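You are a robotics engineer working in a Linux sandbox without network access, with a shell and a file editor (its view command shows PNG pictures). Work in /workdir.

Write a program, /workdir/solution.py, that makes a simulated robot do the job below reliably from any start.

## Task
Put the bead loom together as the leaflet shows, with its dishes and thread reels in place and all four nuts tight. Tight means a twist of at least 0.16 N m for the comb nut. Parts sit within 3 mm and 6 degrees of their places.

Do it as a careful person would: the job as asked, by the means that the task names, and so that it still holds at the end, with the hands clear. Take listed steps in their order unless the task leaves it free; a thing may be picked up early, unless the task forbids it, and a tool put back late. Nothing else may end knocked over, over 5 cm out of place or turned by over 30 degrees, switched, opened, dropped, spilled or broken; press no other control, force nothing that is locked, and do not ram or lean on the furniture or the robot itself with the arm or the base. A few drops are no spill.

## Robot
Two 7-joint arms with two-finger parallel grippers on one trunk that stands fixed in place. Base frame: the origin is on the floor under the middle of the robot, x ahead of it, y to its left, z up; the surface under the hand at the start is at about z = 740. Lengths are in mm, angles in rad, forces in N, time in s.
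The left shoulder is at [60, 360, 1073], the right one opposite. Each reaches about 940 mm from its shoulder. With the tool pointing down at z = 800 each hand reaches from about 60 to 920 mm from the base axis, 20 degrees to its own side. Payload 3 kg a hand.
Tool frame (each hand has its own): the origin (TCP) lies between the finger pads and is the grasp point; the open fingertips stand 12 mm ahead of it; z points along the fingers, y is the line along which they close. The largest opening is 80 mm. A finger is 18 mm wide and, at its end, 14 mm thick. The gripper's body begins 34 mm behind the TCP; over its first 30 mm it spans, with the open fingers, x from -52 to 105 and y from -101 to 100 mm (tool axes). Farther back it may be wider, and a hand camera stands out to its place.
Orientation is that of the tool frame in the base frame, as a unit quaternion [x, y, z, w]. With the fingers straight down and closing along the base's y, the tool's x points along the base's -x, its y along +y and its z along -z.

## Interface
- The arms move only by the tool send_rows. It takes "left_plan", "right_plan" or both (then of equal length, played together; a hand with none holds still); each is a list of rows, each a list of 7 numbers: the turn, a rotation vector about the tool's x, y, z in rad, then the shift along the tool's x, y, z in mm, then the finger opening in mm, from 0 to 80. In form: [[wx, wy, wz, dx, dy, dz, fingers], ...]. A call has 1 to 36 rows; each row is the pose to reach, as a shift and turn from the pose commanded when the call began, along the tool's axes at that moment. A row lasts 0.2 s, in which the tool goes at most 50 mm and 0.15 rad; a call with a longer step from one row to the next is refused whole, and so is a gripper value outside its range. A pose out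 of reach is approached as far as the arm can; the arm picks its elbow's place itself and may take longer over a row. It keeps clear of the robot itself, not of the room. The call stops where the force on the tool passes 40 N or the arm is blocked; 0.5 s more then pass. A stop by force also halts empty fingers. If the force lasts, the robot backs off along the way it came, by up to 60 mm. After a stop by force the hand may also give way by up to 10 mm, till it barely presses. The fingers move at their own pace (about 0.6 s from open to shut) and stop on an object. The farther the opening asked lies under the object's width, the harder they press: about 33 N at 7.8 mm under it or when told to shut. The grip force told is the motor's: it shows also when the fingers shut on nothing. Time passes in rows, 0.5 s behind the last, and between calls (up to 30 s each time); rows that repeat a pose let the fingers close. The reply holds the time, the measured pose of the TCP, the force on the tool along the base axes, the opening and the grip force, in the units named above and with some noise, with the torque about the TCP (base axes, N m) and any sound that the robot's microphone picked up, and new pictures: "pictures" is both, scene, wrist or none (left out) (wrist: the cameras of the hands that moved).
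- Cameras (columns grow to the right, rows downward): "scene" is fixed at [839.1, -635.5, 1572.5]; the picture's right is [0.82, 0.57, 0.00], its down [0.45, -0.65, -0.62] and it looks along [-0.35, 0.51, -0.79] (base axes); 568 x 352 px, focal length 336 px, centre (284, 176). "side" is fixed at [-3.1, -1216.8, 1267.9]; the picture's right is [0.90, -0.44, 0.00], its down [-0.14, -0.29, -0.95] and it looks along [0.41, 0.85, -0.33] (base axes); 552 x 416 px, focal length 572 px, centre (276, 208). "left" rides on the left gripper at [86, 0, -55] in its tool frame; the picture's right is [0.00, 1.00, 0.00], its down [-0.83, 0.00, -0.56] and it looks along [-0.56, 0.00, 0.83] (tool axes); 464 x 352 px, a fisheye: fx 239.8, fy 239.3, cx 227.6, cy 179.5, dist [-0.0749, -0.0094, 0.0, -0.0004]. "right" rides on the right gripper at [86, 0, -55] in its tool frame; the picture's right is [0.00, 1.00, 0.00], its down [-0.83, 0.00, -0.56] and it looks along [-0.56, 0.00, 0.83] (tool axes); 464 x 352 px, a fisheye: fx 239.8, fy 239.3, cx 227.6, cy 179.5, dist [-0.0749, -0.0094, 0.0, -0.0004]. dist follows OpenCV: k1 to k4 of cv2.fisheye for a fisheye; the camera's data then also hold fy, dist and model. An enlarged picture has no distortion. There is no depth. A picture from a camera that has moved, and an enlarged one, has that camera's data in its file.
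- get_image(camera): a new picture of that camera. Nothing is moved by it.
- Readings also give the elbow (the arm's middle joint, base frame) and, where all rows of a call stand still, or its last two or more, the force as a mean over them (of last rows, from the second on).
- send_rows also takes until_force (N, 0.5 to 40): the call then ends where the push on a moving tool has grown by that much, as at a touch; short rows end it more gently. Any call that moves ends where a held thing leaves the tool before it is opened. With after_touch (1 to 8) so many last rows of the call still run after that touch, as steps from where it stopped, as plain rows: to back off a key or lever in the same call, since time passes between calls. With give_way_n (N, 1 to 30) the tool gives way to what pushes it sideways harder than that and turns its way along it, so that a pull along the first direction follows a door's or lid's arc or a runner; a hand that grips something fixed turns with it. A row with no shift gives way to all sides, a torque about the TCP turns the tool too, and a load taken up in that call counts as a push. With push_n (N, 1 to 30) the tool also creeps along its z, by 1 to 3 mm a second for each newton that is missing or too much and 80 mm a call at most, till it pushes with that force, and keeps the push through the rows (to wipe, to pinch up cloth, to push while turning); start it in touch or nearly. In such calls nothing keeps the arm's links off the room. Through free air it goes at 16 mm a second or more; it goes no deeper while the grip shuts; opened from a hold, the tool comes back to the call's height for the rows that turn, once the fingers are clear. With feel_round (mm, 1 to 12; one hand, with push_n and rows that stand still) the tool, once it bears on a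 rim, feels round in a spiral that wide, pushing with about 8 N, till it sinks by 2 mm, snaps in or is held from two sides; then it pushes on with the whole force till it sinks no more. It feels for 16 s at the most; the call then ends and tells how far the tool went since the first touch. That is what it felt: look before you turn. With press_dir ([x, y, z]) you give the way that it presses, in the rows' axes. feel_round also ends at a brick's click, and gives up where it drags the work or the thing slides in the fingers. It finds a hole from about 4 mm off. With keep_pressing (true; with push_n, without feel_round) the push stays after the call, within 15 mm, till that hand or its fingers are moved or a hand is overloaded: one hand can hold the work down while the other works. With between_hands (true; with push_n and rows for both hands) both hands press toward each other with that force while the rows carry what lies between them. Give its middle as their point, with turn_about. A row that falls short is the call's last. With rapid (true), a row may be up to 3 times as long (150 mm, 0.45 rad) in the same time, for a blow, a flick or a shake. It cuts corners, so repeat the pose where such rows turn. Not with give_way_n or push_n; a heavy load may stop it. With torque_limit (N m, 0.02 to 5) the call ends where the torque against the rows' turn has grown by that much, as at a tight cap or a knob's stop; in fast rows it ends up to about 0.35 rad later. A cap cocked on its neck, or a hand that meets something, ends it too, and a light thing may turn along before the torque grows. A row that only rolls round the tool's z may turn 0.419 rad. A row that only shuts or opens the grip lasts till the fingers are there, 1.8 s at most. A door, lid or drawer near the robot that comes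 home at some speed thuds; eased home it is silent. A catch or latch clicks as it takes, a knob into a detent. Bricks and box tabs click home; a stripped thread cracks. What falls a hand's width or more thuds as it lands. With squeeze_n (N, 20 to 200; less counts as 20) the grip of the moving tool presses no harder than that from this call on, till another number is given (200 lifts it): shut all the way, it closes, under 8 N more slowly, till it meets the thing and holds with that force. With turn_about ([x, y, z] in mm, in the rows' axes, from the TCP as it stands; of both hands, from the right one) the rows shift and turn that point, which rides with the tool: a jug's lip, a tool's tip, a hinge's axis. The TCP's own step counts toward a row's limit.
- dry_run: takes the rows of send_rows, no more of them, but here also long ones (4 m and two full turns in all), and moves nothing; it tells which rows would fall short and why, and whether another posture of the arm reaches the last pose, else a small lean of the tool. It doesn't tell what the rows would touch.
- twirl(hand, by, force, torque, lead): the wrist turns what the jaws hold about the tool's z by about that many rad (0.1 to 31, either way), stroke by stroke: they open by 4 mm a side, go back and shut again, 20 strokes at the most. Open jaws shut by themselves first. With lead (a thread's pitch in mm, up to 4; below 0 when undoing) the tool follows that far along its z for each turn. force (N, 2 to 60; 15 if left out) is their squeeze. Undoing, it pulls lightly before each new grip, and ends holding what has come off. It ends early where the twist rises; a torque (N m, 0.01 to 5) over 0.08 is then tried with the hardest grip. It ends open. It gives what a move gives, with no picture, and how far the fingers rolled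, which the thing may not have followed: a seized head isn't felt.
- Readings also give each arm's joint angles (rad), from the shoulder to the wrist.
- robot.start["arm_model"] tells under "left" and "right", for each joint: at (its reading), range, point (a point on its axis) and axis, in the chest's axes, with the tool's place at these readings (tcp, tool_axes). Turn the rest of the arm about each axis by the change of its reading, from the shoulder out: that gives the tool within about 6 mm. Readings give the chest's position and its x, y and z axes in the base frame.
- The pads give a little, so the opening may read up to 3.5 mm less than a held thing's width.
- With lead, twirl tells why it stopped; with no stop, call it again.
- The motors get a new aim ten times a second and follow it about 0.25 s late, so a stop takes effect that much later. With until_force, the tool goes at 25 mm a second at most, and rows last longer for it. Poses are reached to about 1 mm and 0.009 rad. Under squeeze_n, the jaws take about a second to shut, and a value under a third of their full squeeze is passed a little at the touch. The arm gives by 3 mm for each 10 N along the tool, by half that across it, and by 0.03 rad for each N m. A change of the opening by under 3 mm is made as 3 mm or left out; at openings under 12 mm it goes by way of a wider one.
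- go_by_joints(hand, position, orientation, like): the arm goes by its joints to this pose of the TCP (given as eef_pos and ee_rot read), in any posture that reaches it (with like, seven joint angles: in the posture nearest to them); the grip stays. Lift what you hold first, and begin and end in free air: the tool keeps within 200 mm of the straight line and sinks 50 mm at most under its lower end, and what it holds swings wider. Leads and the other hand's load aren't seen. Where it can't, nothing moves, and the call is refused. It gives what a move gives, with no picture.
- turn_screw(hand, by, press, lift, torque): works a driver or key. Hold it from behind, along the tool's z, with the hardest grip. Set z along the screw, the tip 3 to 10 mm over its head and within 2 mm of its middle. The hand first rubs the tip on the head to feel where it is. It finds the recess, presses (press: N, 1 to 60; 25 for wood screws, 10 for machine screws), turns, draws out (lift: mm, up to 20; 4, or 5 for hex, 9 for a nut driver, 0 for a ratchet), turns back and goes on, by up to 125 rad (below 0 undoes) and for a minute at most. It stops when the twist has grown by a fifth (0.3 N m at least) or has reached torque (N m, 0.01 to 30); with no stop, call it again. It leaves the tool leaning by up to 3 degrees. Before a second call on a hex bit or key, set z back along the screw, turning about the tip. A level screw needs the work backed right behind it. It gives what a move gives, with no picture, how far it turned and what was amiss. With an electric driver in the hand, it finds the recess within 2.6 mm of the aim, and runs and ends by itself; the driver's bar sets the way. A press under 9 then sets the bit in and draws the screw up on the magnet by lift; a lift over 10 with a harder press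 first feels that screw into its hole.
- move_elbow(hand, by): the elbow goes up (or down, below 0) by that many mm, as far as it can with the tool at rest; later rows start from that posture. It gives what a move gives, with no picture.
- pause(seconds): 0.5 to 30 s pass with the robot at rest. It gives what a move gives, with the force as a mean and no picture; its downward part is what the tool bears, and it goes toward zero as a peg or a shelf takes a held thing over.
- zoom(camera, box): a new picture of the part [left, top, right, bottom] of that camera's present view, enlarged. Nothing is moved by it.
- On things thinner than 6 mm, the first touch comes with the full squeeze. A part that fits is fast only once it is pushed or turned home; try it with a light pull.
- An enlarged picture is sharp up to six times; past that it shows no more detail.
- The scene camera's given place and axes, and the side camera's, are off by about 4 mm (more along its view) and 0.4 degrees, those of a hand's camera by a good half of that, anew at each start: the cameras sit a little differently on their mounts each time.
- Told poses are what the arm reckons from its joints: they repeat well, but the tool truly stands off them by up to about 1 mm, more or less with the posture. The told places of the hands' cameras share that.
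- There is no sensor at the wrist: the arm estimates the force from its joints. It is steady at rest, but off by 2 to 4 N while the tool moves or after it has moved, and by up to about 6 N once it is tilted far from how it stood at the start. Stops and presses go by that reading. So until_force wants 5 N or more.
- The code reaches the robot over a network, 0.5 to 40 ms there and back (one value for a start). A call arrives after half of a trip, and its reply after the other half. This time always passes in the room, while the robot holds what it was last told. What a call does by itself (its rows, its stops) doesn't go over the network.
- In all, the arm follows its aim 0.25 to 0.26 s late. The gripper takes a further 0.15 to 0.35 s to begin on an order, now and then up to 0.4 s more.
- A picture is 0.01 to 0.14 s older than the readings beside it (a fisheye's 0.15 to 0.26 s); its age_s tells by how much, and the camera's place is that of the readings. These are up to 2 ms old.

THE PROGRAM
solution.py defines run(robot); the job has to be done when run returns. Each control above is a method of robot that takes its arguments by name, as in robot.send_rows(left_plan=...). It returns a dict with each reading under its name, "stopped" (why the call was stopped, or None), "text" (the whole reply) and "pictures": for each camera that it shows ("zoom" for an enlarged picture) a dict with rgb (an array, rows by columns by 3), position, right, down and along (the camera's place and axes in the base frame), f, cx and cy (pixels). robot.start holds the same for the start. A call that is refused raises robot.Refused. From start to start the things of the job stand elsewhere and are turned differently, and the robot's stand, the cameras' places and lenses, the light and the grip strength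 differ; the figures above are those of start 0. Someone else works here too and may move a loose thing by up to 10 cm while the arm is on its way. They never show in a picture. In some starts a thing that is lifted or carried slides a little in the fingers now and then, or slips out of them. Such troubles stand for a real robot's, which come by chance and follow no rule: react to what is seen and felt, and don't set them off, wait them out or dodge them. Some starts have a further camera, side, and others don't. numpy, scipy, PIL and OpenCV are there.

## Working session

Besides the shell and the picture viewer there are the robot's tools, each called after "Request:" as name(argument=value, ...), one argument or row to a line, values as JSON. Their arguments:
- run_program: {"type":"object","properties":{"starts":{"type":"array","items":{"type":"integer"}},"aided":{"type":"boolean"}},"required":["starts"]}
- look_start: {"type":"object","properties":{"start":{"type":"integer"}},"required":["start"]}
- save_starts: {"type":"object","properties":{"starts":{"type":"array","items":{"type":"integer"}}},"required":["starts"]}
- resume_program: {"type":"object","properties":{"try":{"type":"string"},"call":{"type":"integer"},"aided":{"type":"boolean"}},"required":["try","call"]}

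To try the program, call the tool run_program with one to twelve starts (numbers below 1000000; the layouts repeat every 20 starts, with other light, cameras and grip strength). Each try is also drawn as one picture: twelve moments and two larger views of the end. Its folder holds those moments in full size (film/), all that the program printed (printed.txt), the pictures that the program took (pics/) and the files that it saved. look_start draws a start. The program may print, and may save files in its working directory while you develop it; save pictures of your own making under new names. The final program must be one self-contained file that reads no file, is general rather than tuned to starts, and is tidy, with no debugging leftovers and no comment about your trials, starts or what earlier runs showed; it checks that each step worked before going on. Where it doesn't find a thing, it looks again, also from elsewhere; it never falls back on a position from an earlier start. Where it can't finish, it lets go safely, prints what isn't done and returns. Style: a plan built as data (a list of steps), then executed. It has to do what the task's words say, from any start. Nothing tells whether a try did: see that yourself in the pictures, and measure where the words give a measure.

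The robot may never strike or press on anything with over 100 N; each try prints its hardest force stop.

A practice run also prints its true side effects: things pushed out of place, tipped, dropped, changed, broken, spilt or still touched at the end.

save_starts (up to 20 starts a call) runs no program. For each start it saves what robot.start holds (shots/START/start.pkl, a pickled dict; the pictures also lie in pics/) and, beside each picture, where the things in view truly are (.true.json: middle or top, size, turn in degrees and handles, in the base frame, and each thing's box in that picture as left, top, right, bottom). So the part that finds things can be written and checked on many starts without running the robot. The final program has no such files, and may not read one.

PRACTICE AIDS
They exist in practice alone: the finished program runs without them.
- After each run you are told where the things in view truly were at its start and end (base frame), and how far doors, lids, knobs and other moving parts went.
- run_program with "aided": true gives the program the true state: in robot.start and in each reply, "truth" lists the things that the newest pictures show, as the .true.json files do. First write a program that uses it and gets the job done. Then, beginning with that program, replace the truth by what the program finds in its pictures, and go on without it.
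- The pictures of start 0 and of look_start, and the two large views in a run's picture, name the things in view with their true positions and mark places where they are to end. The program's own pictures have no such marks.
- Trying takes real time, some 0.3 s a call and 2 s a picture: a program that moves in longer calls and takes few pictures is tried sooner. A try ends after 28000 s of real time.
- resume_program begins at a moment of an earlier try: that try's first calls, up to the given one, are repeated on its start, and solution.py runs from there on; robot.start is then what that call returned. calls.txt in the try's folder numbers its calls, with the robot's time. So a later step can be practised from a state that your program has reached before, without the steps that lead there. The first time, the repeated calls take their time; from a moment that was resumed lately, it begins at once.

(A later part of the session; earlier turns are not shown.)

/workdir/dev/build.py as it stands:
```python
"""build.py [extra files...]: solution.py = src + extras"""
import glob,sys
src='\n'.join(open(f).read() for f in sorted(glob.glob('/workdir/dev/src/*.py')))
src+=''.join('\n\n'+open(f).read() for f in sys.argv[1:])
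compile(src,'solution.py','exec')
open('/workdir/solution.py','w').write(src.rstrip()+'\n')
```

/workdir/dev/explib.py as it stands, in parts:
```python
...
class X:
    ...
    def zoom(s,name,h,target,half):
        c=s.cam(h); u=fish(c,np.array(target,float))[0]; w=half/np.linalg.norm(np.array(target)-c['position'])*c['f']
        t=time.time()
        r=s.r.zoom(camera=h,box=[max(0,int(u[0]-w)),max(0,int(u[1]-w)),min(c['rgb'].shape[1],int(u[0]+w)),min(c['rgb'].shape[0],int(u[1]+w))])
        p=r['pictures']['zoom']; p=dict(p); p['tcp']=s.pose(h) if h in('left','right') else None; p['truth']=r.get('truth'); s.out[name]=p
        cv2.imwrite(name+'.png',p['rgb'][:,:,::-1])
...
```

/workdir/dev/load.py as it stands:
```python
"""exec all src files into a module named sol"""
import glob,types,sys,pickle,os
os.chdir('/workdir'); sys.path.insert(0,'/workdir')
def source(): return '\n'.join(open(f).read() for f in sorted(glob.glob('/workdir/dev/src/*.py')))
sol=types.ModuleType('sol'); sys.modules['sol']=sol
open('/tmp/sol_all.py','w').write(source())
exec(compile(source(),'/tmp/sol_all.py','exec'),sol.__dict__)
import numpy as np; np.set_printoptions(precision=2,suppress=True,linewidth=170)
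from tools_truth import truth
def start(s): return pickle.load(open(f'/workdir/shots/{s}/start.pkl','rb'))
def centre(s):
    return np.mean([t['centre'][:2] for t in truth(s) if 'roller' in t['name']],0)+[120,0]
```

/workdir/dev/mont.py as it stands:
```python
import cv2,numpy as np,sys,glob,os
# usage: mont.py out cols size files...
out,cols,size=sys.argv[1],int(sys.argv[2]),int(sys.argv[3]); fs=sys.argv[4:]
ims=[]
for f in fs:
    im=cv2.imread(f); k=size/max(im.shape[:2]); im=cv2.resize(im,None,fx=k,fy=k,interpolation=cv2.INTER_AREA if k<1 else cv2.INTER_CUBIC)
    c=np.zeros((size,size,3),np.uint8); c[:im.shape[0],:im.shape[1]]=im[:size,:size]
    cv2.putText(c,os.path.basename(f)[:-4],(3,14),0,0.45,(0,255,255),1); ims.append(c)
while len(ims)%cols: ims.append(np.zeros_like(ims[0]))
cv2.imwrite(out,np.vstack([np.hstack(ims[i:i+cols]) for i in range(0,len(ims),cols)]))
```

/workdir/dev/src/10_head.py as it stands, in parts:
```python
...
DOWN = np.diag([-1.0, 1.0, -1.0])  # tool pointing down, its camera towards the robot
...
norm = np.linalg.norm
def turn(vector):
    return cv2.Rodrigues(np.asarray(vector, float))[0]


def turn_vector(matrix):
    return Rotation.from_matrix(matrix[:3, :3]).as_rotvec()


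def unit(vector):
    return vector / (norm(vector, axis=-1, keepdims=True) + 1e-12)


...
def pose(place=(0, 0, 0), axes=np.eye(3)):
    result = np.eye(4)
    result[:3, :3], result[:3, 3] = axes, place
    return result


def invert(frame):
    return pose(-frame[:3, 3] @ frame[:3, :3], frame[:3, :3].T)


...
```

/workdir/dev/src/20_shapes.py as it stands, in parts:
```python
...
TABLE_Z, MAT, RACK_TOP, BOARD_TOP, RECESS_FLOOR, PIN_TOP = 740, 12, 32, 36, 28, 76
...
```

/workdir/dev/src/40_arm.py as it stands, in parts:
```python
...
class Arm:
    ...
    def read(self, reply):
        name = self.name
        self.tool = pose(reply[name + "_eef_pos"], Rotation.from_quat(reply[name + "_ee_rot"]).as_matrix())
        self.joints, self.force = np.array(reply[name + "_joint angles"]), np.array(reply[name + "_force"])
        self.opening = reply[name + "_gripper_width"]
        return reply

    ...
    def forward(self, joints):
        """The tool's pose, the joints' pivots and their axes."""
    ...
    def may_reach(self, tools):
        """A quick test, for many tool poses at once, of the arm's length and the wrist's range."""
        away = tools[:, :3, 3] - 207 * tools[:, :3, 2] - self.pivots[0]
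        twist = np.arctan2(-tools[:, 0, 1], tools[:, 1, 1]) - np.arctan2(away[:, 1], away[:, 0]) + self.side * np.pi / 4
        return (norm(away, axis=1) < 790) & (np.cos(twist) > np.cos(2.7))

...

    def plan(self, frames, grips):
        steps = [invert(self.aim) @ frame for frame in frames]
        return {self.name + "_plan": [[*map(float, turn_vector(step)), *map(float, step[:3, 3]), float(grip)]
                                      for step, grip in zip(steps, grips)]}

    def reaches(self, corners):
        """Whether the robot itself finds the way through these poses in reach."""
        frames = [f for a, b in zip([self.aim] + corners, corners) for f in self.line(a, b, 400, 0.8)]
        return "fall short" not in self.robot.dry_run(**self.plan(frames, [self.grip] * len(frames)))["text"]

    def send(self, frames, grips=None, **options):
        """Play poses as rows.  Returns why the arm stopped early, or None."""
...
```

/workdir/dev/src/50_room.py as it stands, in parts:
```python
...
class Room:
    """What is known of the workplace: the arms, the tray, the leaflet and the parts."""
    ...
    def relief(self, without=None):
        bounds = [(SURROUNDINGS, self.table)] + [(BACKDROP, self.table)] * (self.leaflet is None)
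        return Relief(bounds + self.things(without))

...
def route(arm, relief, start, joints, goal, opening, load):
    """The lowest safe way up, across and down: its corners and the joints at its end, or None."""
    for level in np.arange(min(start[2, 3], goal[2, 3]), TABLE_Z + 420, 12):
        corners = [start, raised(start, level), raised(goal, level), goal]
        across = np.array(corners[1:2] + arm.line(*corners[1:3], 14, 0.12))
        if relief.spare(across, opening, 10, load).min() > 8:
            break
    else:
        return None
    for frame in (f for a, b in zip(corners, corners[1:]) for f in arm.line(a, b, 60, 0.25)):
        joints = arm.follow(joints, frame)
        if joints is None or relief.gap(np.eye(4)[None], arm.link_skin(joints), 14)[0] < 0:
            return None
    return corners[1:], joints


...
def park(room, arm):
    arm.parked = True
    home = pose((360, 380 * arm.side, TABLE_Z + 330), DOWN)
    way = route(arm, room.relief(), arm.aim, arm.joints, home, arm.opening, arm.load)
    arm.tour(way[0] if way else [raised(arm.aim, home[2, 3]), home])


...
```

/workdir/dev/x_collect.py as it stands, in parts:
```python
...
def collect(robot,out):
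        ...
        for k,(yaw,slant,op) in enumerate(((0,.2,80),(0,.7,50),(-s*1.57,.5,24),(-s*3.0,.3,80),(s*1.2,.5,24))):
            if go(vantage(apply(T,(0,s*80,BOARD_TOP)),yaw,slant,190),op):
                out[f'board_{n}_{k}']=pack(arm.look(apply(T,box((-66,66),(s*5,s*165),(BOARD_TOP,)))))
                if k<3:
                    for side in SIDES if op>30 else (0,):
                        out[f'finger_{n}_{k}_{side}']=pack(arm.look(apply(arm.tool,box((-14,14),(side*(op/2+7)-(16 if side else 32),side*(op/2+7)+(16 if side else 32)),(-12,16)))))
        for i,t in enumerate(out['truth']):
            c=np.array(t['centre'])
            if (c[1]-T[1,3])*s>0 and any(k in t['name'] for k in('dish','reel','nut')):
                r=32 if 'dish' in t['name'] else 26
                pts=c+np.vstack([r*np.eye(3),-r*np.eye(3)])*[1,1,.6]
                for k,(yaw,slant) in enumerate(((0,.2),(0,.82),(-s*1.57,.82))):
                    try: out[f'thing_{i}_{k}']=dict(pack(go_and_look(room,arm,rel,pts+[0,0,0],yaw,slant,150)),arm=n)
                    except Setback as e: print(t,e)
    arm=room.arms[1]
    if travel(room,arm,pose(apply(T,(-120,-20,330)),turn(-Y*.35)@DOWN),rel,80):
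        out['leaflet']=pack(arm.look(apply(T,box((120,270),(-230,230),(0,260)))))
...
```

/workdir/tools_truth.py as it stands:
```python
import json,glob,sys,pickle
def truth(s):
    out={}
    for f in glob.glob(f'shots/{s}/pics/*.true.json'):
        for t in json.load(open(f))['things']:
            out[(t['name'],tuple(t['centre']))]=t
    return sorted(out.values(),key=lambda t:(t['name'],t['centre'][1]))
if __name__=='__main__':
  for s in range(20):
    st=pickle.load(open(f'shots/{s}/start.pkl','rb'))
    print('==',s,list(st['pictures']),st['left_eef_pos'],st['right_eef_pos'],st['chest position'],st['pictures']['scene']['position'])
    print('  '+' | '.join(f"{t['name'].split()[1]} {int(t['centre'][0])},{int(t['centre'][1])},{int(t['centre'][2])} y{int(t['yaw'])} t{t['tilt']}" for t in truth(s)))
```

Request:
run_program(
  starts=[4],
  aided=true,
)

```text
start 4: the program ran to its end; ended at 5 s after 8 calls; force stops 0; side effects: none; picture: runs/008_start4/film.png
truly, at the start (base frame, mm): loom cheek middle [530.0, 153.0, 808.0], turned -90.0 degrees; loom cheek middle [530.0, 253.0, 808.0], turned -90.0 degrees; loom cheek middle [530.0, -282.0, 808.0], turned 90.0 degrees; loom cheek middle [530.0, -382.0, 808.0], turned 90.0 degrees; warp roller middle [375.0, 190.0, 772.0], turned 90.0 degrees; warp comb middle [375.0, 130.0, 768.0], turned -90.0 degrees; bead dish middle [305.0, -99.0, 763.0], turned 98.0 degrees; thread reel middle [498.0, -461.0, 756.0], turned -65.0 degrees; warp roller middle [375.0, -320.0, 772.0], turned 90.0 degrees; warp comb middle [375.0, -260.0, 768.0], turned -90.0 degrees; bead dish middle [477.0, -294.0, 763.0], turned -155.0 degrees; thread reel middle [272.0, 259.0, 756.0], turned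 -132.0 degrees; comb nut middle [285.0, 95.0, 750.0], turned -28.0 degrees; comb nut middle [519.0, 341.0, 747.0], turned -43.0 degrees; comb nut middle [565.0, -421.0, 759.0], turned -141.0 degrees; comb nut middle [588.0, -348.0, 751.0], turned -97.0 degrees
truly, at the end (base frame, mm): loom cheek middle [530.0, 153.0, 808.0], turned -90.0 degrees; loom cheek middle [530.0, 253.0, 808.0], turned -90.0 degrees; loom cheek middle [530.0, -282.0, 808.0], turned 90.0 degrees; loom cheek middle [530.0, -382.0, 808.0], turned 90.0 degrees; warp roller middle [375.0, 190.0, 772.0], turned 90.0 degrees; warp comb middle [375.0, 130.0, 768.0], turned -90.0 degrees; bead dish middle [305.0, -99.0, 763.0], turned 98.0 degrees; thread reel middle [498.0, -461.0, 756.0], turned -65.0 degrees; warp roller middle [375.0, -320.0, 772.0], turned 90.0 degrees; warp comb middle [375.0, -260.0, 768.0], turned -90.0 degrees; bead dish middle [477.0, -294.0, 763.0], turned -155.0 degrees; thread reel middle [272.0, 259.0, 756.0], turned -132.0 degrees; comb nut middle [285.0, 95.0, 750.0], turned -28.0 degrees; comb nut middle [519.0, 341.0, 747.0], turned -43.0 degrees; comb nut middle [565.0, -421.0, 759.0], turned -141.0 degrees; comb nut middle [588.0, -348.0, 751.0], turned -97.0 degrees
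left True [ 343.   66. 1015.] err [0.  0.1 0.2] [ 0.5 -0.4  0.3  2.6  0.1  0.9  0.7]
Traceback (most recent call last):
  File "solution.py", line 794, in run
    try: collect(robot,out)
         ~~~~~~~^^^^^^^^^^^
  File "solution.py", line 821, in collect
    out[f'survey_{n}_{x}_{y}_{k}']=pack(arm.look(apply(T,box(np.add(xs,x),(s*y-135,s*y+135),(0,)))))
                                        ~~~~~~~~^^^^^^^^^^^^^^^^^^^^^^^^^^^^^^^^^^^^^^^^^^^^^^^^^^^
  File "solution.py", line 634, in look
    picture = self.read(self.robot.zoom(camera=self.name, box=[*map(int, low), *map(int, high)]))["pictures"]["zoom"]
              ~~~~~~~~~^^^^^^^^^^^^^^^^^^^^^^^^^^^^^^^^^^^^^^^^^^^^^^^^^^^^^^^^^^^^^^^^^^^^^^^^^^
  File "solution.py", line 506, in read
    self.tool = pose(reply[name + "_eef_pos"], Rotation.from_quat(reply[name + "_ee_rot"]).as_matrix())
                     ~~~~~^^^^^^^^^^^^^^^^^^^
KeyError: 'left_eef_pos'
```

```bash
cd /workdir && python3 - <<'E'
p='dev/src/40_arm.py'; s=open(p).read()
s=s.replace('''picture = self.read(self.robot.zoom(camera=self.name, box=[*map(int, low), *map(int, high)]))["pictures"]["zoom"]''','''picture = self.robot.zoom(camera=self.name, box=[*map(int, low), *map(int, high)])["pictures"]["zoom"]''')
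open(p,'w').write(s)
E
python3 dev/build.py dev/x_collect.py
```

```text
(no output)
```

Request:
run_program(
  starts=[4],
  aided=true,
)

```text
start 4: the program ran to its end; ended at 127 s after 143 calls; force stops 0; side effects: none; picture: runs/009_start4/film.png
truly, at the start (base frame, mm): loom cheek middle [530.0, 153.0, 808.0], turned -90.0 degrees; loom cheek middle [530.0, 253.0, 808.0], turned -90.0 degrees; loom cheek middle [530.0, -282.0, 808.0], turned 90.0 degrees; loom cheek middle [530.0, -382.0, 808.0], turned 90.0 degrees; warp roller middle [375.0, 190.0, 772.0], turned 90.0 degrees; warp comb middle [375.0, 130.0, 768.0], turned -90.0 degrees; bead dish middle [305.0, -99.0, 763.0], turned 98.0 degrees; thread reel middle [498.0, -461.0, 756.0], turned -65.0 degrees; warp roller middle [375.0, -320.0, 772.0], turned 90.0 degrees; warp comb middle [375.0, -260.0, 768.0], turned -90.0 degrees; bead dish middle [477.0, -294.0, 763.0], turned -155.0 degrees; thread reel middle [272.0, 259.0, 756.0], turned -132.0 degrees; comb nut middle [285.0, 95.0, 750.0], turned -28.0 degrees; comb nut middle [519.0, 341.0, 747.0], turned -43.0 degrees; comb nut middle [565.0, -421.0, 759.0], turned -141.0 degrees; comb nut middle [588.0, -348.0, 751.0], turned -97.0 degrees
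truly, at the end (base frame, mm): loom cheek middle [530.0, 153.0, 808.0], turned -90.0 degrees; loom cheek middle [530.0, 253.0, 808.0], turned -90.0 degrees; loom cheek middle [530.0, -282.0, 808.0], turned 90.0 degrees; loom cheek middle [530.0, -382.0, 808.0], turned 90.0 degrees; warp roller middle [375.0, 190.0, 772.0], turned 90.0 degrees; warp comb middle [375.0, 130.0, 768.0], turned -90.0 degrees; bead dish middle [305.0, -99.0, 763.0], turned 98.0 degrees; thread reel middle [498.0, -461.0, 756.0], turned -65.0 degrees; warp roller middle [375.0, -320.0, 772.0], turned 90.0 degrees; warp comb middle [375.0, -260.0, 768.0], turned -90.0 degrees; bead dish middle [477.0, -294.0, 763.0], turned -155.0 degrees; thread reel middle [272.0, 259.0, 756.0], turned -132.0 degrees; comb nut middle [285.0, 95.0, 750.0], turned -28.0 degrees; comb nut middle [519.0, 341.0, 747.0], turned -43.0 degrees; comb nut middle [565.0, -421.0, 759.0], turned -141.0 degrees; comb nut middle [588.0, -348.0, 751.0], turned -97.0 degrees
left True [ 343.   66. 1015.] err [-0.2  0.   0.1] [ 0.5 -0.4  0.3  2.6  0.1  0.9  0.7]
left True [ 343.  316. 1015.] err [-0.2 -0.6 -0.2] [ 0.3 -0.8 -0.1  2.9 -0.1  1.   0.2]
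left True [ 588.  316. 1015.] err [ 0.  -0.4  0. ] [ 0.3  0.  -0.2  2.2  0.   0.9  0.1]
left True [ 588.   66. 1015.] err [ 0.3 -0.4  0.1] [ 0.5  0.2  0.   1.9 -0.   1.   0.5]
left True [540.3  16.  907.2] err [-0.3 -0.3  0.4] [ 0.6  0.3  0.1  2.1 -0.   0.7  0.6]
left True [455.6  16.  866.3] err [-0.1  0.1  0.5] [ 0.6  0.3  0.1  2.3 -0.   0.6  0.7]
left True [492.   21.1 887.7] err [ 0.2 -0.2  0.5] [ 0.4  0.3  0.3  2.2 -0.1  0.6 -0.8]
left True [462.4  11.8 902.5] err [-0.2 -0.4  0.3] [ 0.2  0.2  0.5  2.3 -0.2  0.7 -2.2]
left False [490.2  11.3 887.7] err [-28.    0.1  15.1] [ 0.2  0.2  0.5  2.3 -0.2  0.7 -2.2]
{'name': 'thread reel', 'centre': [272.0, 259.0, 756.0], 'size': [27.0, 26.0, 32.0], 'yaw': -132.0, 'tilt': 0, 'foot_top_z': [740.0, 772.0]} the left camera finds no viewpoint
{'name': 'thread reel', 'centre': [272.0, 259.0, 756.0], 'size': [27.0, 26.0, 32.0], 'yaw': -132.0, 'tilt': 0, 'foot_top_z': [740.0, 772.0]} the left camera finds no viewpoint
{'name': 'thread reel', 'centre': [272.0, 259.0, 756.0], 'size': [27.0, 26.0, 32.0], 'yaw': -132.0, 'tilt': 0, 'foot_top_z': [740.0, 772.0]} the left camera finds no viewpoint
right True [ 343. -194. 1015.] err [-0.3  0.2 -0.1] [ 0.2 -0.7  0.4  2.8  0.3  1.   0.3]
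right True [ 343. -444. 1015.] err [-0.5 -0.2  0.1] [-0.2 -0.8 -0.1  2.9 -0.1  1.  -0.2]
right True [ 588. -444. 1015.] err [0.2 0.2 0. ] [-0.1  0.  -0.1  2.2  0.   0.9 -0.2]
right True [ 588. -194. 1015.] err [ 0.6 -0.1  0.1] [ 0.2  0.1  0.2  2.1 -0.   0.9  0.3]
right True [ 540.3 -144.   907.2] err [ 0.  -0.3 -0.2] [ 0.2  0.2  0.2  2.3 -0.1  0.7  0.5]
right True [ 455.6 -144.   866.3] err [0.4 0.1 0.1] [ 0.3  0.1  0.2  2.6 -0.1  0.5  0.5]
right True [ 492.  -149.1  887.7] err [ 0.1 -0.3  0.2] [ 0.1  0.1  0.3  2.5 -0.1  0.6 -1.1]
right True [ 462.4 -139.8  902.5] err [-0.2 -0.1  0.1] [ 0.   0.   0.4  2.5 -0.   0.6 -2.5]
right False [ 490.2 -139.3  887.7] err [-28.   -0.6  14.9] [ 0.   0.   0.4  2.5 -0.   0.6 -2.5]
clock 126.7
```

```bash
cd /workdir && cat runs/009_start4/calls.txt | sed -n 30,90p | tr '\n' ';' ; cat > dev/t_ik.py <<'E'
from load import *
from sol import *
class R: start=start(4)
room=Room(R); room.tray=room.table=pose((495,-65,740)); rel=room.relief()
arm=room.arms[0]
for p in ((272,259,760),(272,259,800),(272,259,860),(272,259,920),(330,259,900),(272,259,1000)):
    w=route(arm,rel,arm.aim,arm.joints,pose(p,DOWN),80,None)
    print(p, w and w[1], w and arm.forward(w[1])[1][3])
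w=route(arm,rel,arm.aim,arm.joints,pose((490,11,887),turn(Z*1.2)@DOWN),80,None); print(w and w[1])
print(arm.limits)
E
cd dev; python3 t_ik.py
```

```text
30 14.3 s zoom;31 14.4 s zoom;32 14.4 s zoom;33 14.4 s dry_run;34 17.9 s send_rows;35 17.9 s zoom;36 18.0 s zoom;37 18.0 s dry_run;38 21.1 s send_rows;39 21.1 s zoom;40 21.2 s dry_run;41 22.0 s dry_run;42 27.8 s send_rows;43 27.8 s zoom;44 27.8 s dry_run;45 29.3 s send_rows;46 29.3 s zoom;47 29.4 s dry_run;48 32.9 s send_rows;49 32.9 s zoom;50 32.9 s dry_run;51 38.0 s send_rows;52 38.0 s zoom;53 38.0 s dry_run;54 40.9 s send_rows;55 40.9 s zoom;56 41.0 s dry_run;57 42.9 s send_rows;58 42.9 s zoom;59 45.7 s send_rows;60 45.7 s dry_run;61 47.6 s send_rows;62 47.6 s zoom;63 47.7 s zoom;64 47.7 s dry_run;65 49.8 s send_rows;66 49.8 s zoom;67 49.8 s zoom;68 49.9 s dry_run;69 52.0 s send_rows;70 52.0 s zoom;71 52.0 s zoom;72 52.0 s dry_run;73 54.1 s send_rows;74 54.1 s zoom;75 54.2 s zoom;76 54.2 s zoom;77 54.2 s dry_run;78 55.7 s send_rows;79 55.7 s zoom;80 55.7 s zoom;81 55.8 s zoom;82 55.8 s dry_run;83 57.3 s send_rows;84 57.3 s zoom;85 57.3 s zoom;86 57.3 s zoom;87 57.4 s dry_run;88 60.9 s send_rows;89 60.9 s zoom;90 60.9 s zoom;(272, 259, 760) None None
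(272, 259, 800) None None
(272, 259, 860) None None
(272, 259, 920) None None
(330, 259, 900) None None
(272, 259, 1000) None None
[ 0.59  0.29  0.1   2.21 -0.05  0.64  1.91]
[[-2.86  2.86]
 [-1.73  1.73]
 [-2.86  2.86]
 [ 0.1   3.04]
 [-2.86  2.86]
 [-0.58  3.12]
 [-3.65  2.08]]
```

```bash
cd /workdir && python3 dev/mont.py v/a.png 4 420 $(for s in 0 1 2 5 8 11 13 16 17 18 19 9; do ls shots/$s/pics/*side.png 2>/dev/null || ls shots/$s/pics/*scene.png; done)
```

```text
(no output)
```

View /workdir/v/a.png

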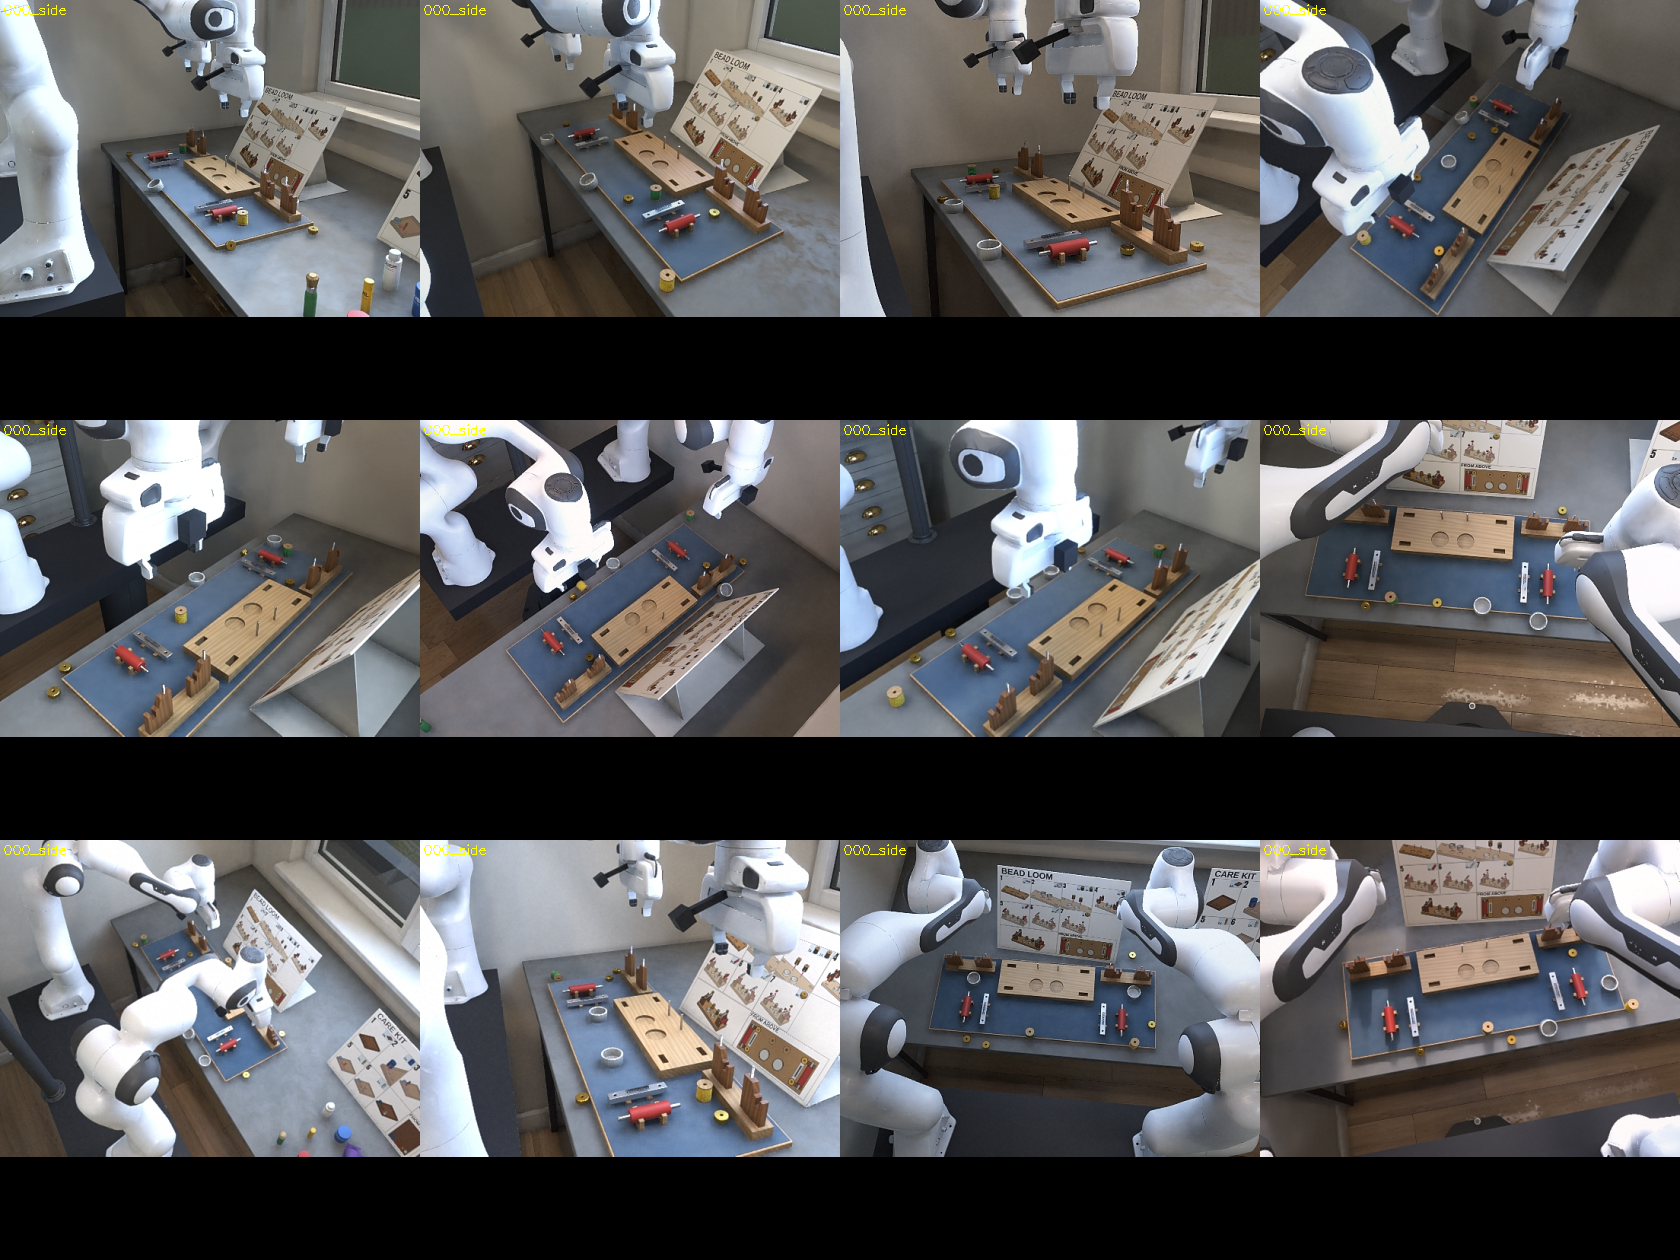

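```bash
cd /workdir && python3 - <<'E'
p='dev/src/40_arm.py'; s=open(p).read()
i=s.index('    def plan(self'); j=s.index('    def reaches(self')
s=s[:i]+'''    def plan(self, frames, grips):
        """Rows for these poses; their turn vectors run on smoothly past half a turn."""
        rows, last = [], np.zeros(3)
        for frame, grip in zip(frames, grips):
            step = invert(self.aim) @ frame
            short = turn_vector(step)
            last = min(short, short - 2 * np.pi * unit(short), key=lambda vector: norm(vector - last))
            rows.append([*map(float, last), *map(float, step[:3, 3]), float(grip)])
        return {self.name + "_plan": rows}

'''+s[j:]
s=s.replace("return (norm(away, axis=1) < 790) & (np.cos(twist) > np.cos(2.7))","return (np.abs(norm(away, axis=1) - 550) < 240) & (np.cos(twist) > np.cos(2.7))")
open(p,'w').write(s)
p='dev/src/50_room.py'; s=open(p).read()
s=s.replace("home = pose((360, 380 * arm.side, TABLE_Z + 330), DOWN)","home = pose((500, 380 * arm.side, TABLE_Z + 480), DOWN)")
s=s.replace("np.arange(min(start[2, 3], goal[2, 3]), TABLE_Z + 420, 12)","np.arange(min(start[2, 3], goal[2, 3]), TABLE_Z + 500, 12)")
open(p,'w').write(s)
p='dev/x_collect.py'; s=open(p).read()
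s=s.replace("if (c[1]-T[1,3])*s>0 and any(","if ((c[1]-T[1,3])*s>0) != (min(np.hypot(c[0]-60,abs(c[1])-360),999)<310) and any(")
open(p,'w').write(s)
E
python3 dev/build.py dev/x_collect.py
```

```text
(no output)
```

Request:
run_program(
  starts=[0,1,3,4,6,8,10,11,12,13,15,17],
  aided=true,
)

```text
start 0: the program ran to its end; ended at 135 s after 156 calls; force stops 0; side effects: none; picture: runs/010_start0/film.png
truly, at the start (base frame, mm): loom cheek middle [630.0, 153.0, 808.0], turned -90.0 degrees; loom cheek middle [630.0, 253.0, 808.0], turned -90.0 degrees; loom cheek middle [630.0, -282.0, 808.0], turned 90.0 degrees; loom cheek middle [630.0, -382.0, 808.0], turned 90.0 degrees; warp roller middle [475.0, 190.0, 772.0], turned 90.0 degrees; warp comb middle [475.0, 130.0, 768.0], turned -90.0 degrees; bead dish middle [384.0, -47.0, 759.0], turned -101.0 degrees; thread reel middle [505.0, -364.0, 768.0], turned 125.0 degrees; warp roller middle [475.0, -320.0, 772.0], turned 90.0 degrees; warp comb middle [475.0, -260.0, 768.0], turned -90.0 degrees; bead dish middle [672.0, -337.0, 763.0], turned -93.0 degrees; thread reel middle [591.0, 237.0, 768.0], turned 148.0 degrees; comb nut middle [535.0, 245.0, 759.0], turned -44.0 degrees; comb nut middle [396.0, 282.0, 759.0], turned 30.0 degrees; comb nut middle [427.0, -444.0, 751.0], turned 17.0 degrees; comb nut middle [649.0, -464.0, 747.0], turned -150.0 degrees
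truly, at the end (base frame, mm): loom cheek middle [630.0, 153.0, 808.0], turned -90.0 degrees; loom cheek middle [630.0, 253.0, 808.0], turned -90.0 degrees; loom cheek middle [630.0, -282.0, 808.0], turned 90.0 degrees; loom cheek middle [630.0, -382.0, 808.0], turned 90.0 degrees; warp roller middle [475.0, 190.0, 772.0], turned 90.0 degrees; warp comb middle [475.0, 130.0, 768.0], turned -90.0 degrees; bead dish middle [384.0, -47.0, 759.0], turned -101.0 degrees; thread reel middle [505.0, -364.0, 768.0], turned 125.0 degrees; warp roller middle [475.0, -320.0, 772.0], turned 90.0 degrees; warp comb middle [475.0, -260.0, 768.0], turned -90.0 degrees; bead dish middle [672.0, -337.0, 763.0], turned -93.0 degrees; thread reel middle [591.0, 237.0, 768.0], turned 148.0 degrees; comb nut middle [535.0, 245.0, 759.0], turned -44.0 degrees; comb nut middle [396.0, 282.0, 759.0], turned 30.0 degrees; comb nut middle [427.0, -444.0, 751.0], turned 17.0 degrees; comb nut middle [649.0, -464.0, 747.0], turned -150.0 degrees
left True [ 447.   66. 1015.] err [-0.5  0.2  0.2] [ 0.4 -0.1  0.3  2.4  0.   0.9  0.6]
left True [ 447.  316. 1015.] err [-0.1  0.5  0.6] [ 0.2 -0.4 -0.1  2.6 -0.   0.9  0.1]
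left True [ 692.  316. 1015.] err [-0.2 -0.2  0.2] [ 0.1  0.3 -0.1  1.8  0.   1.   0.1]
left True [ 692.   66. 1015.] err [-0.1 -0.3 -0.6] [ 0.4  0.5  0.   1.5 -0.   1.1  0.4]
left True [644.3  16.  907.2] err [ 0.1 -0.2 -0.3] [ 0.5  0.6  0.1  1.7 -0.   0.9  0.6]
left True [559.6  16.  866.3] err [-0.3  0.1 -0.5] [ 0.5  0.5  0.1  2.  -0.1  0.7  0.6]
left True [596.   21.1 887.7] err [-0.2  0.2  0.2] [ 0.3  0.5  0.3  1.9 -0.2  0.8 -0.9]
left True [566.4  11.8 902.5] err [-0.3  0.1  0.2] [ 0.   0.5  0.6  2.  -0.4  0.8 -2.2]
left True [594.2  11.3 887.7] err [-0.4  0.4 -0. ] [ 0.7  0.5 -0.1  1.9  0.1  0.8  1.7]
right True [ 447. -194. 1015.] err [ 0.  -0.1 -0.3] [ 0.1 -0.3  0.3  2.6  0.1  0.9  0.3]
right True [ 447. -444. 1015.] err [-1.  -0.3 -0.3] [-0.1 -0.4 -0.1  2.6 -0.1  0.9 -0.2]
right True [ 692. -444. 1015.] err [-0.2 -0.1 -0.3] [-0.1  0.3 -0.1  1.8  0.   1.  -0.1]
right True [ 692. -194. 1015.] err [-0.1 -0.1 -0.3] [ 0.2  0.4  0.1  1.7 -0.   1.1  0.3]
right True [ 644.3 -144.   907.2] err [-0.1  0.1  0.2] [ 0.3  0.4  0.1  1.9 -0.   0.8  0.4]
right True [ 559.6 -144.   866.3] err [ 0.  -0.5  0.3] [ 0.3  0.3  0.1  2.2 -0.1  0.6  0.4]
right True [ 596.  -149.1  887.7] err [ 0.  -0.3 -0.1] [ 0.   0.4  0.3  2.1 -0.2  0.7 -1.1]
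right True [ 566.4 -139.8  902.5] err [-0.3 -0.2 -0. ] [-0.2  0.3  0.6  2.2 -0.3  0.7 -2.4]
right True [ 594.2 -139.3  887.7] err [-0.2  0.1  0.2] [ 0.4  0.3 -0.1  2.1  0.   0.7  1.6]
clock 135.3

start 1: the program ran to its end; ended at 135 s after 156 calls; force stops 0; side effects: none; picture: runs/010_start1/film.png
truly, at the start (base frame, mm): loom cheek middle [730.0, 253.0, 808.0], turned -90.0 degrees; loom cheek middle [730.0, 353.0, 808.0], turned -90.0 degrees; loom cheek middle [730.0, -182.0, 808.0], turned 90.0 degrees; loom cheek middle [730.0, -282.0, 808.0], turned 90.0 degrees; warp roller middle [575.0, 290.0, 772.0], turned 90.0 degrees; warp comb middle [575.0, 230.0, 768.0], turned -90.0 degrees; bead dish middle [470.0, 344.0, 751.0], turned -23.0 degrees; thread reel middle [470.0, -325.0, 756.0], turned 141.0 degrees; warp roller middle [575.0, -220.0, 772.0], turned 90.0 degrees; warp comb middle [575.0, -160.0, 768.0], turned -90.0 degrees; bead dish middle [480.0, 45.0, 758.0], turned 70.0 degrees; thread reel middle [595.0, -96.0, 768.0], turned 74.0 degrees; comb nut middle [567.0, 430.0, 747.0], turned 151.0 degrees; comb nut middle [805.0, 377.0, 747.0], turned -158.0 degrees; comb nut middle [530.0, -75.0, 759.0], turned -71.0 degrees; comb nut middle [672.0, -222.0, 759.0], turned -88.0 degrees
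truly, at the end (base frame, mm): loom cheek middle [730.0, 253.0, 808.0], turned -90.0 degrees; loom cheek middle [730.0, 353.0, 808.0], turned -90.0 degrees; loom cheek middle [730.0, -182.0, 808.0], turned 90.0 degrees; loom cheek middle [730.0, -282.0, 808.0], turned 90.0 degrees; warp roller middle [575.0, 290.0, 772.0], turned 90.0 degrees; warp comb middle [575.0, 230.0, 768.0], turned -90.0 degrees; bead dish middle [470.0, 344.0, 751.0], turned -23.0 degrees; thread reel middle [470.0, -325.0, 756.0], turned 141.0 degrees; warp roller middle [575.0, -220.0, 772.0], turned 90.0 degrees; warp comb middle [575.0, -160.0, 768.0], turned -90.0 degrees; bead dish middle [480.0, 45.0, 758.0], turned 70.0 degrees; thread reel middle [595.0, -96.0, 768.0], turned 74.0 degrees; comb nut middle [567.0, 430.0, 747.0], turned 151.0 degrees; comb nut middle [805.0, 377.0, 747.0], turned -158.0 degrees; comb nut middle [530.0, -75.0, 759.0], turned -71.0 degrees; comb nut middle [672.0, -222.0, 759.0], turned -88.0 degrees
left True [ 531.  162. 1015.] err [ 0.2 -0.5 -0.1] [ 0.2 -0.   0.2  2.3  0.   0.9  0.4]
left True [ 531.  412. 1015.] err [0.2 0.  0.4] [-0.  -0.1 -0.1  2.4 -0.   0.9 -0.1]
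left True [ 776.  412. 1015.] err [ 0.  -0.6 -0.5] [-0.   0.6 -0.1  1.4  0.   1.2 -0.1]
left True [ 776.  162. 1015.] err [-0.2 -0.2 -0.3] [ 0.3  0.7  0.   1.2 -0.   1.3  0.3]
left True [728.3 112.  907.2] err [-0.1  0.2 -0.1] [ 0.3  0.7  0.   1.5 -0.   1.   0.4]
left True [643.6 112.  866.3] err [-0.1  0.2 -0.4] [ 0.4  0.5  0.   1.9 -0.   0.7  0.4]
left True [680.  117.1 887.7] err [ 0.6  0.3 -0.6] [ 0.1  0.6  0.3  1.7 -0.2  0.8 -1.1]
left True [650.4 107.8 902.5] err [ 0.2 -0.3 -0. ] [-0.1  0.6  0.6  1.8 -0.4  0.9 -2.3]
left True [678.2 107.3 887.7] err [ 0.2 -0.6 -0.1] [ 0.5  0.6 -0.1  1.7  0.1  0.8  1.5]
right True [ 531.  -98. 1015.] err [-0.5 -0.2 -0.3] [ 0.4  0.   0.2  2.2 -0.   0.9  0.5]
right True [ 531. -348. 1015.] err [-1.  -0.7 -0.2] [ 0.1 -0.2 -0.1  2.4 -0.   0.9  0. ]
right True [ 776. -348. 1015.] err [-0.8 -0.6  0.1] [ 0.1  0.6 -0.1  1.4  0.1  1.2 -0. ]
right True [ 776.  -98. 1015.] err [-0.3 -0.3  0.3] [ 0.4  0.8 -0.   1.   0.   1.3  0.3]
right True [728.3 -48.  907.2] err [ 0.1 -0.6 -0. ] [ 0.5  0.8 -0.   1.4  0.   1.   0.4]
right True [643.6 -48.  866.3] err [-0.4 -0.2 -0.4] [ 0.5  0.6 -0.   1.8  0.   0.8  0.5]
right True [680.  -53.1 887.7] err [ 0.1 -0.3 -0.6] [ 0.2  0.7  0.3  1.6 -0.2  0.9 -1. ]
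right True [650.4 -43.8 902.5] err [-0.4 -0.8 -0.2] [ 0.   0.6  0.5  1.7 -0.4  0.9 -2.3]
right True [678.2 -43.3 887.7] err [-0.5 -0.5  0.1] [ 0.7  0.7 -0.2  1.6  0.2  0.9  1.6]
clock 135.2

start 3: the program ran to its end; ended at 128 s after 156 calls; force stops 0; side effects: none; picture: runs/010_start3/film.png
truly, at the start (base frame, mm): loom cheek middle [580.0, 203.0, 808.0], turned -90.0 degrees; loom cheek middle [580.0, 303.0, 808.0], turned -90.0 degrees; loom cheek middle [580.0, -232.0, 808.0], turned 90.0 degrees; loom cheek middle [580.0, -332.0, 808.0], turned 90.0 degrees; warp roller middle [425.0, 240.0, 772.0], turned 90.0 degrees; warp comb middle [425.0, 180.0, 768.0], turned -90.0 degrees; bead dish middle [358.0, -26.0, 763.0], turned 171.0 degrees; thread reel middle [307.0, -263.0, 753.0], turned -90.0 degrees; warp roller middle [425.0, -270.0, 772.0], turned 90.0 degrees; warp comb middle [425.0, -210.0, 768.0], turned -90.0 degrees; bead dish middle [322.0, -144.0, 757.0], turned 47.0 degrees; thread reel middle [418.0, -136.0, 768.0], turned 82.0 degrees; comb nut middle [671.0, 234.0, 747.0], turned -112.0 degrees; comb nut middle [586.0, 368.0, 751.0], turned -177.0 degrees; comb nut middle [660.0, -358.0, 747.0], turned 74.0 degrees; comb nut middle [315.0, -375.0, 747.0], turned -58.0 degrees
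truly, at the end (base frame, mm): loom cheek middle [580.0, 203.0, 808.0], turned -90.0 degrees; loom cheek middle [580.0, 303.0, 808.0], turned -90.0 degrees; loom cheek middle [580.0, -232.0, 808.0], turned 90.0 degrees; loom cheek middle [580.0, -332.0, 808.0], turned 90.0 degrees; warp roller middle [425.0, 240.0, 772.0], turned 90.0 degrees; warp comb middle [425.0, 180.0, 768.0], turned -90.0 degrees; bead dish middle [358.0, -26.0, 763.0], turned 171.0 degrees; thread reel middle [307.0, -263.0, 753.0], turned -90.0 degrees; warp roller middle [425.0, -270.0, 772.0], turned 90.0 degrees; warp comb middle [425.0, -210.0, 768.0], turned -90.0 degrees; bead dish middle [322.0, -144.0, 757.0], turned 47.0 degrees; thread reel middle [418.0, -136.0, 768.0], turned 82.0 degrees; comb nut middle [671.0, 234.0, 747.0], turned -112.0 degrees; comb nut middle [586.0, 368.0, 751.0], turned -177.0 degrees; comb nut middle [660.0, -358.0, 747.0], turned 74.0 degrees; comb nut middle [315.0, -375.0, 747.0], turned -58.0 degrees
left True [ 399.  114. 1015.] err [0.2 0.1 0.2] [ 0.4 -0.3  0.3  2.6  0.1  0.9  0.5]
left True [ 399.  364. 1015.] err [-0.6 -0.4 -0.5] [ 0.1 -0.6 -0.1  2.8 -0.1  0.9  0.1]
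left True [ 644.  364. 1015.] err [ 0.4  0.  -0.1] [ 0.1  0.2 -0.1  2.   0.   1.  -0. ]
left True [ 644.  114. 1015.] err [ 0.  -0.4  0.1] [ 0.4  0.3  0.   1.8 -0.   1.   0.4]
left True [596.3  64.  907.2] err [-0.3 -0.6  0.3] [ 0.4  0.4  0.1  2.  -0.   0.8  0.5]
left True [511.6  64.  866.3] err [ 0.1 -0.1  0.4] [ 0.5  0.3  0.1  2.3 -0.   0.6  0.6]
left True [548.   69.1 887.7] err [0.5 0.1 0.5] [ 0.2  0.3  0.3  2.1 -0.2  0.7 -0.9]
left True [518.4  59.8 902.5] err [ 0.2  0.1 -0. ] [ 0.   0.3  0.5  2.2 -0.2  0.7 -2.3]
left True [546.2  59.3 887.7] err [-0.1  0.1  0.4] [ 0.6  0.3 -0.1  2.1  0.   0.7  1.7]
right True [ 399. -146. 1015.] err [-0.1 -0.1 -0.3] [ 0.2 -0.4  0.4  2.6  0.2  0.9  0.4]
right True [ 399. -396. 1015.] err [-0.5 -0.7 -0.4] [-0.1 -0.6 -0.   2.8 -0.   0.9 -0.1]
right True [ 644. -396. 1015.] err [-0.4  0.  -0.3] [-0.   0.2 -0.   2.   0.   1.  -0.1]
right True [ 644. -146. 1015.] err [-0.5  0.2  0. ] [ 0.2  0.3  0.1  1.9 -0.   1.   0.4]
right True [596.3 -96.  907.2] err [-0.2 -0.3  0.2] [ 0.3  0.4  0.2  2.  -0.1  0.7  0.5]
right True [511.6 -96.  866.3] err [-0.1  0.  -0.2] [ 0.3  0.3  0.2  2.3 -0.1  0.6  0.6]
right True [ 548.  -101.1  887.7] err [-0.1  0.2 -0.3] [ 0.1  0.3  0.4  2.2 -0.2  0.7 -0.9]
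right True [518.4 -91.8 902.5] err [ 0.1 -0.4  0.1] [-0.1  0.3  0.6  2.3 -0.3  0.7 -2.3]
right True [546.2 -91.3 887.7] err [-0.1 -0.   0.1] [ 0.5  0.3  0.   2.2 -0.   0.6  1.7]
clock 127.9

start 4: the program ran to its end; ended at 143 s after 153 calls; force stops 0; side effects: none; picture: runs/010_start4/film.png
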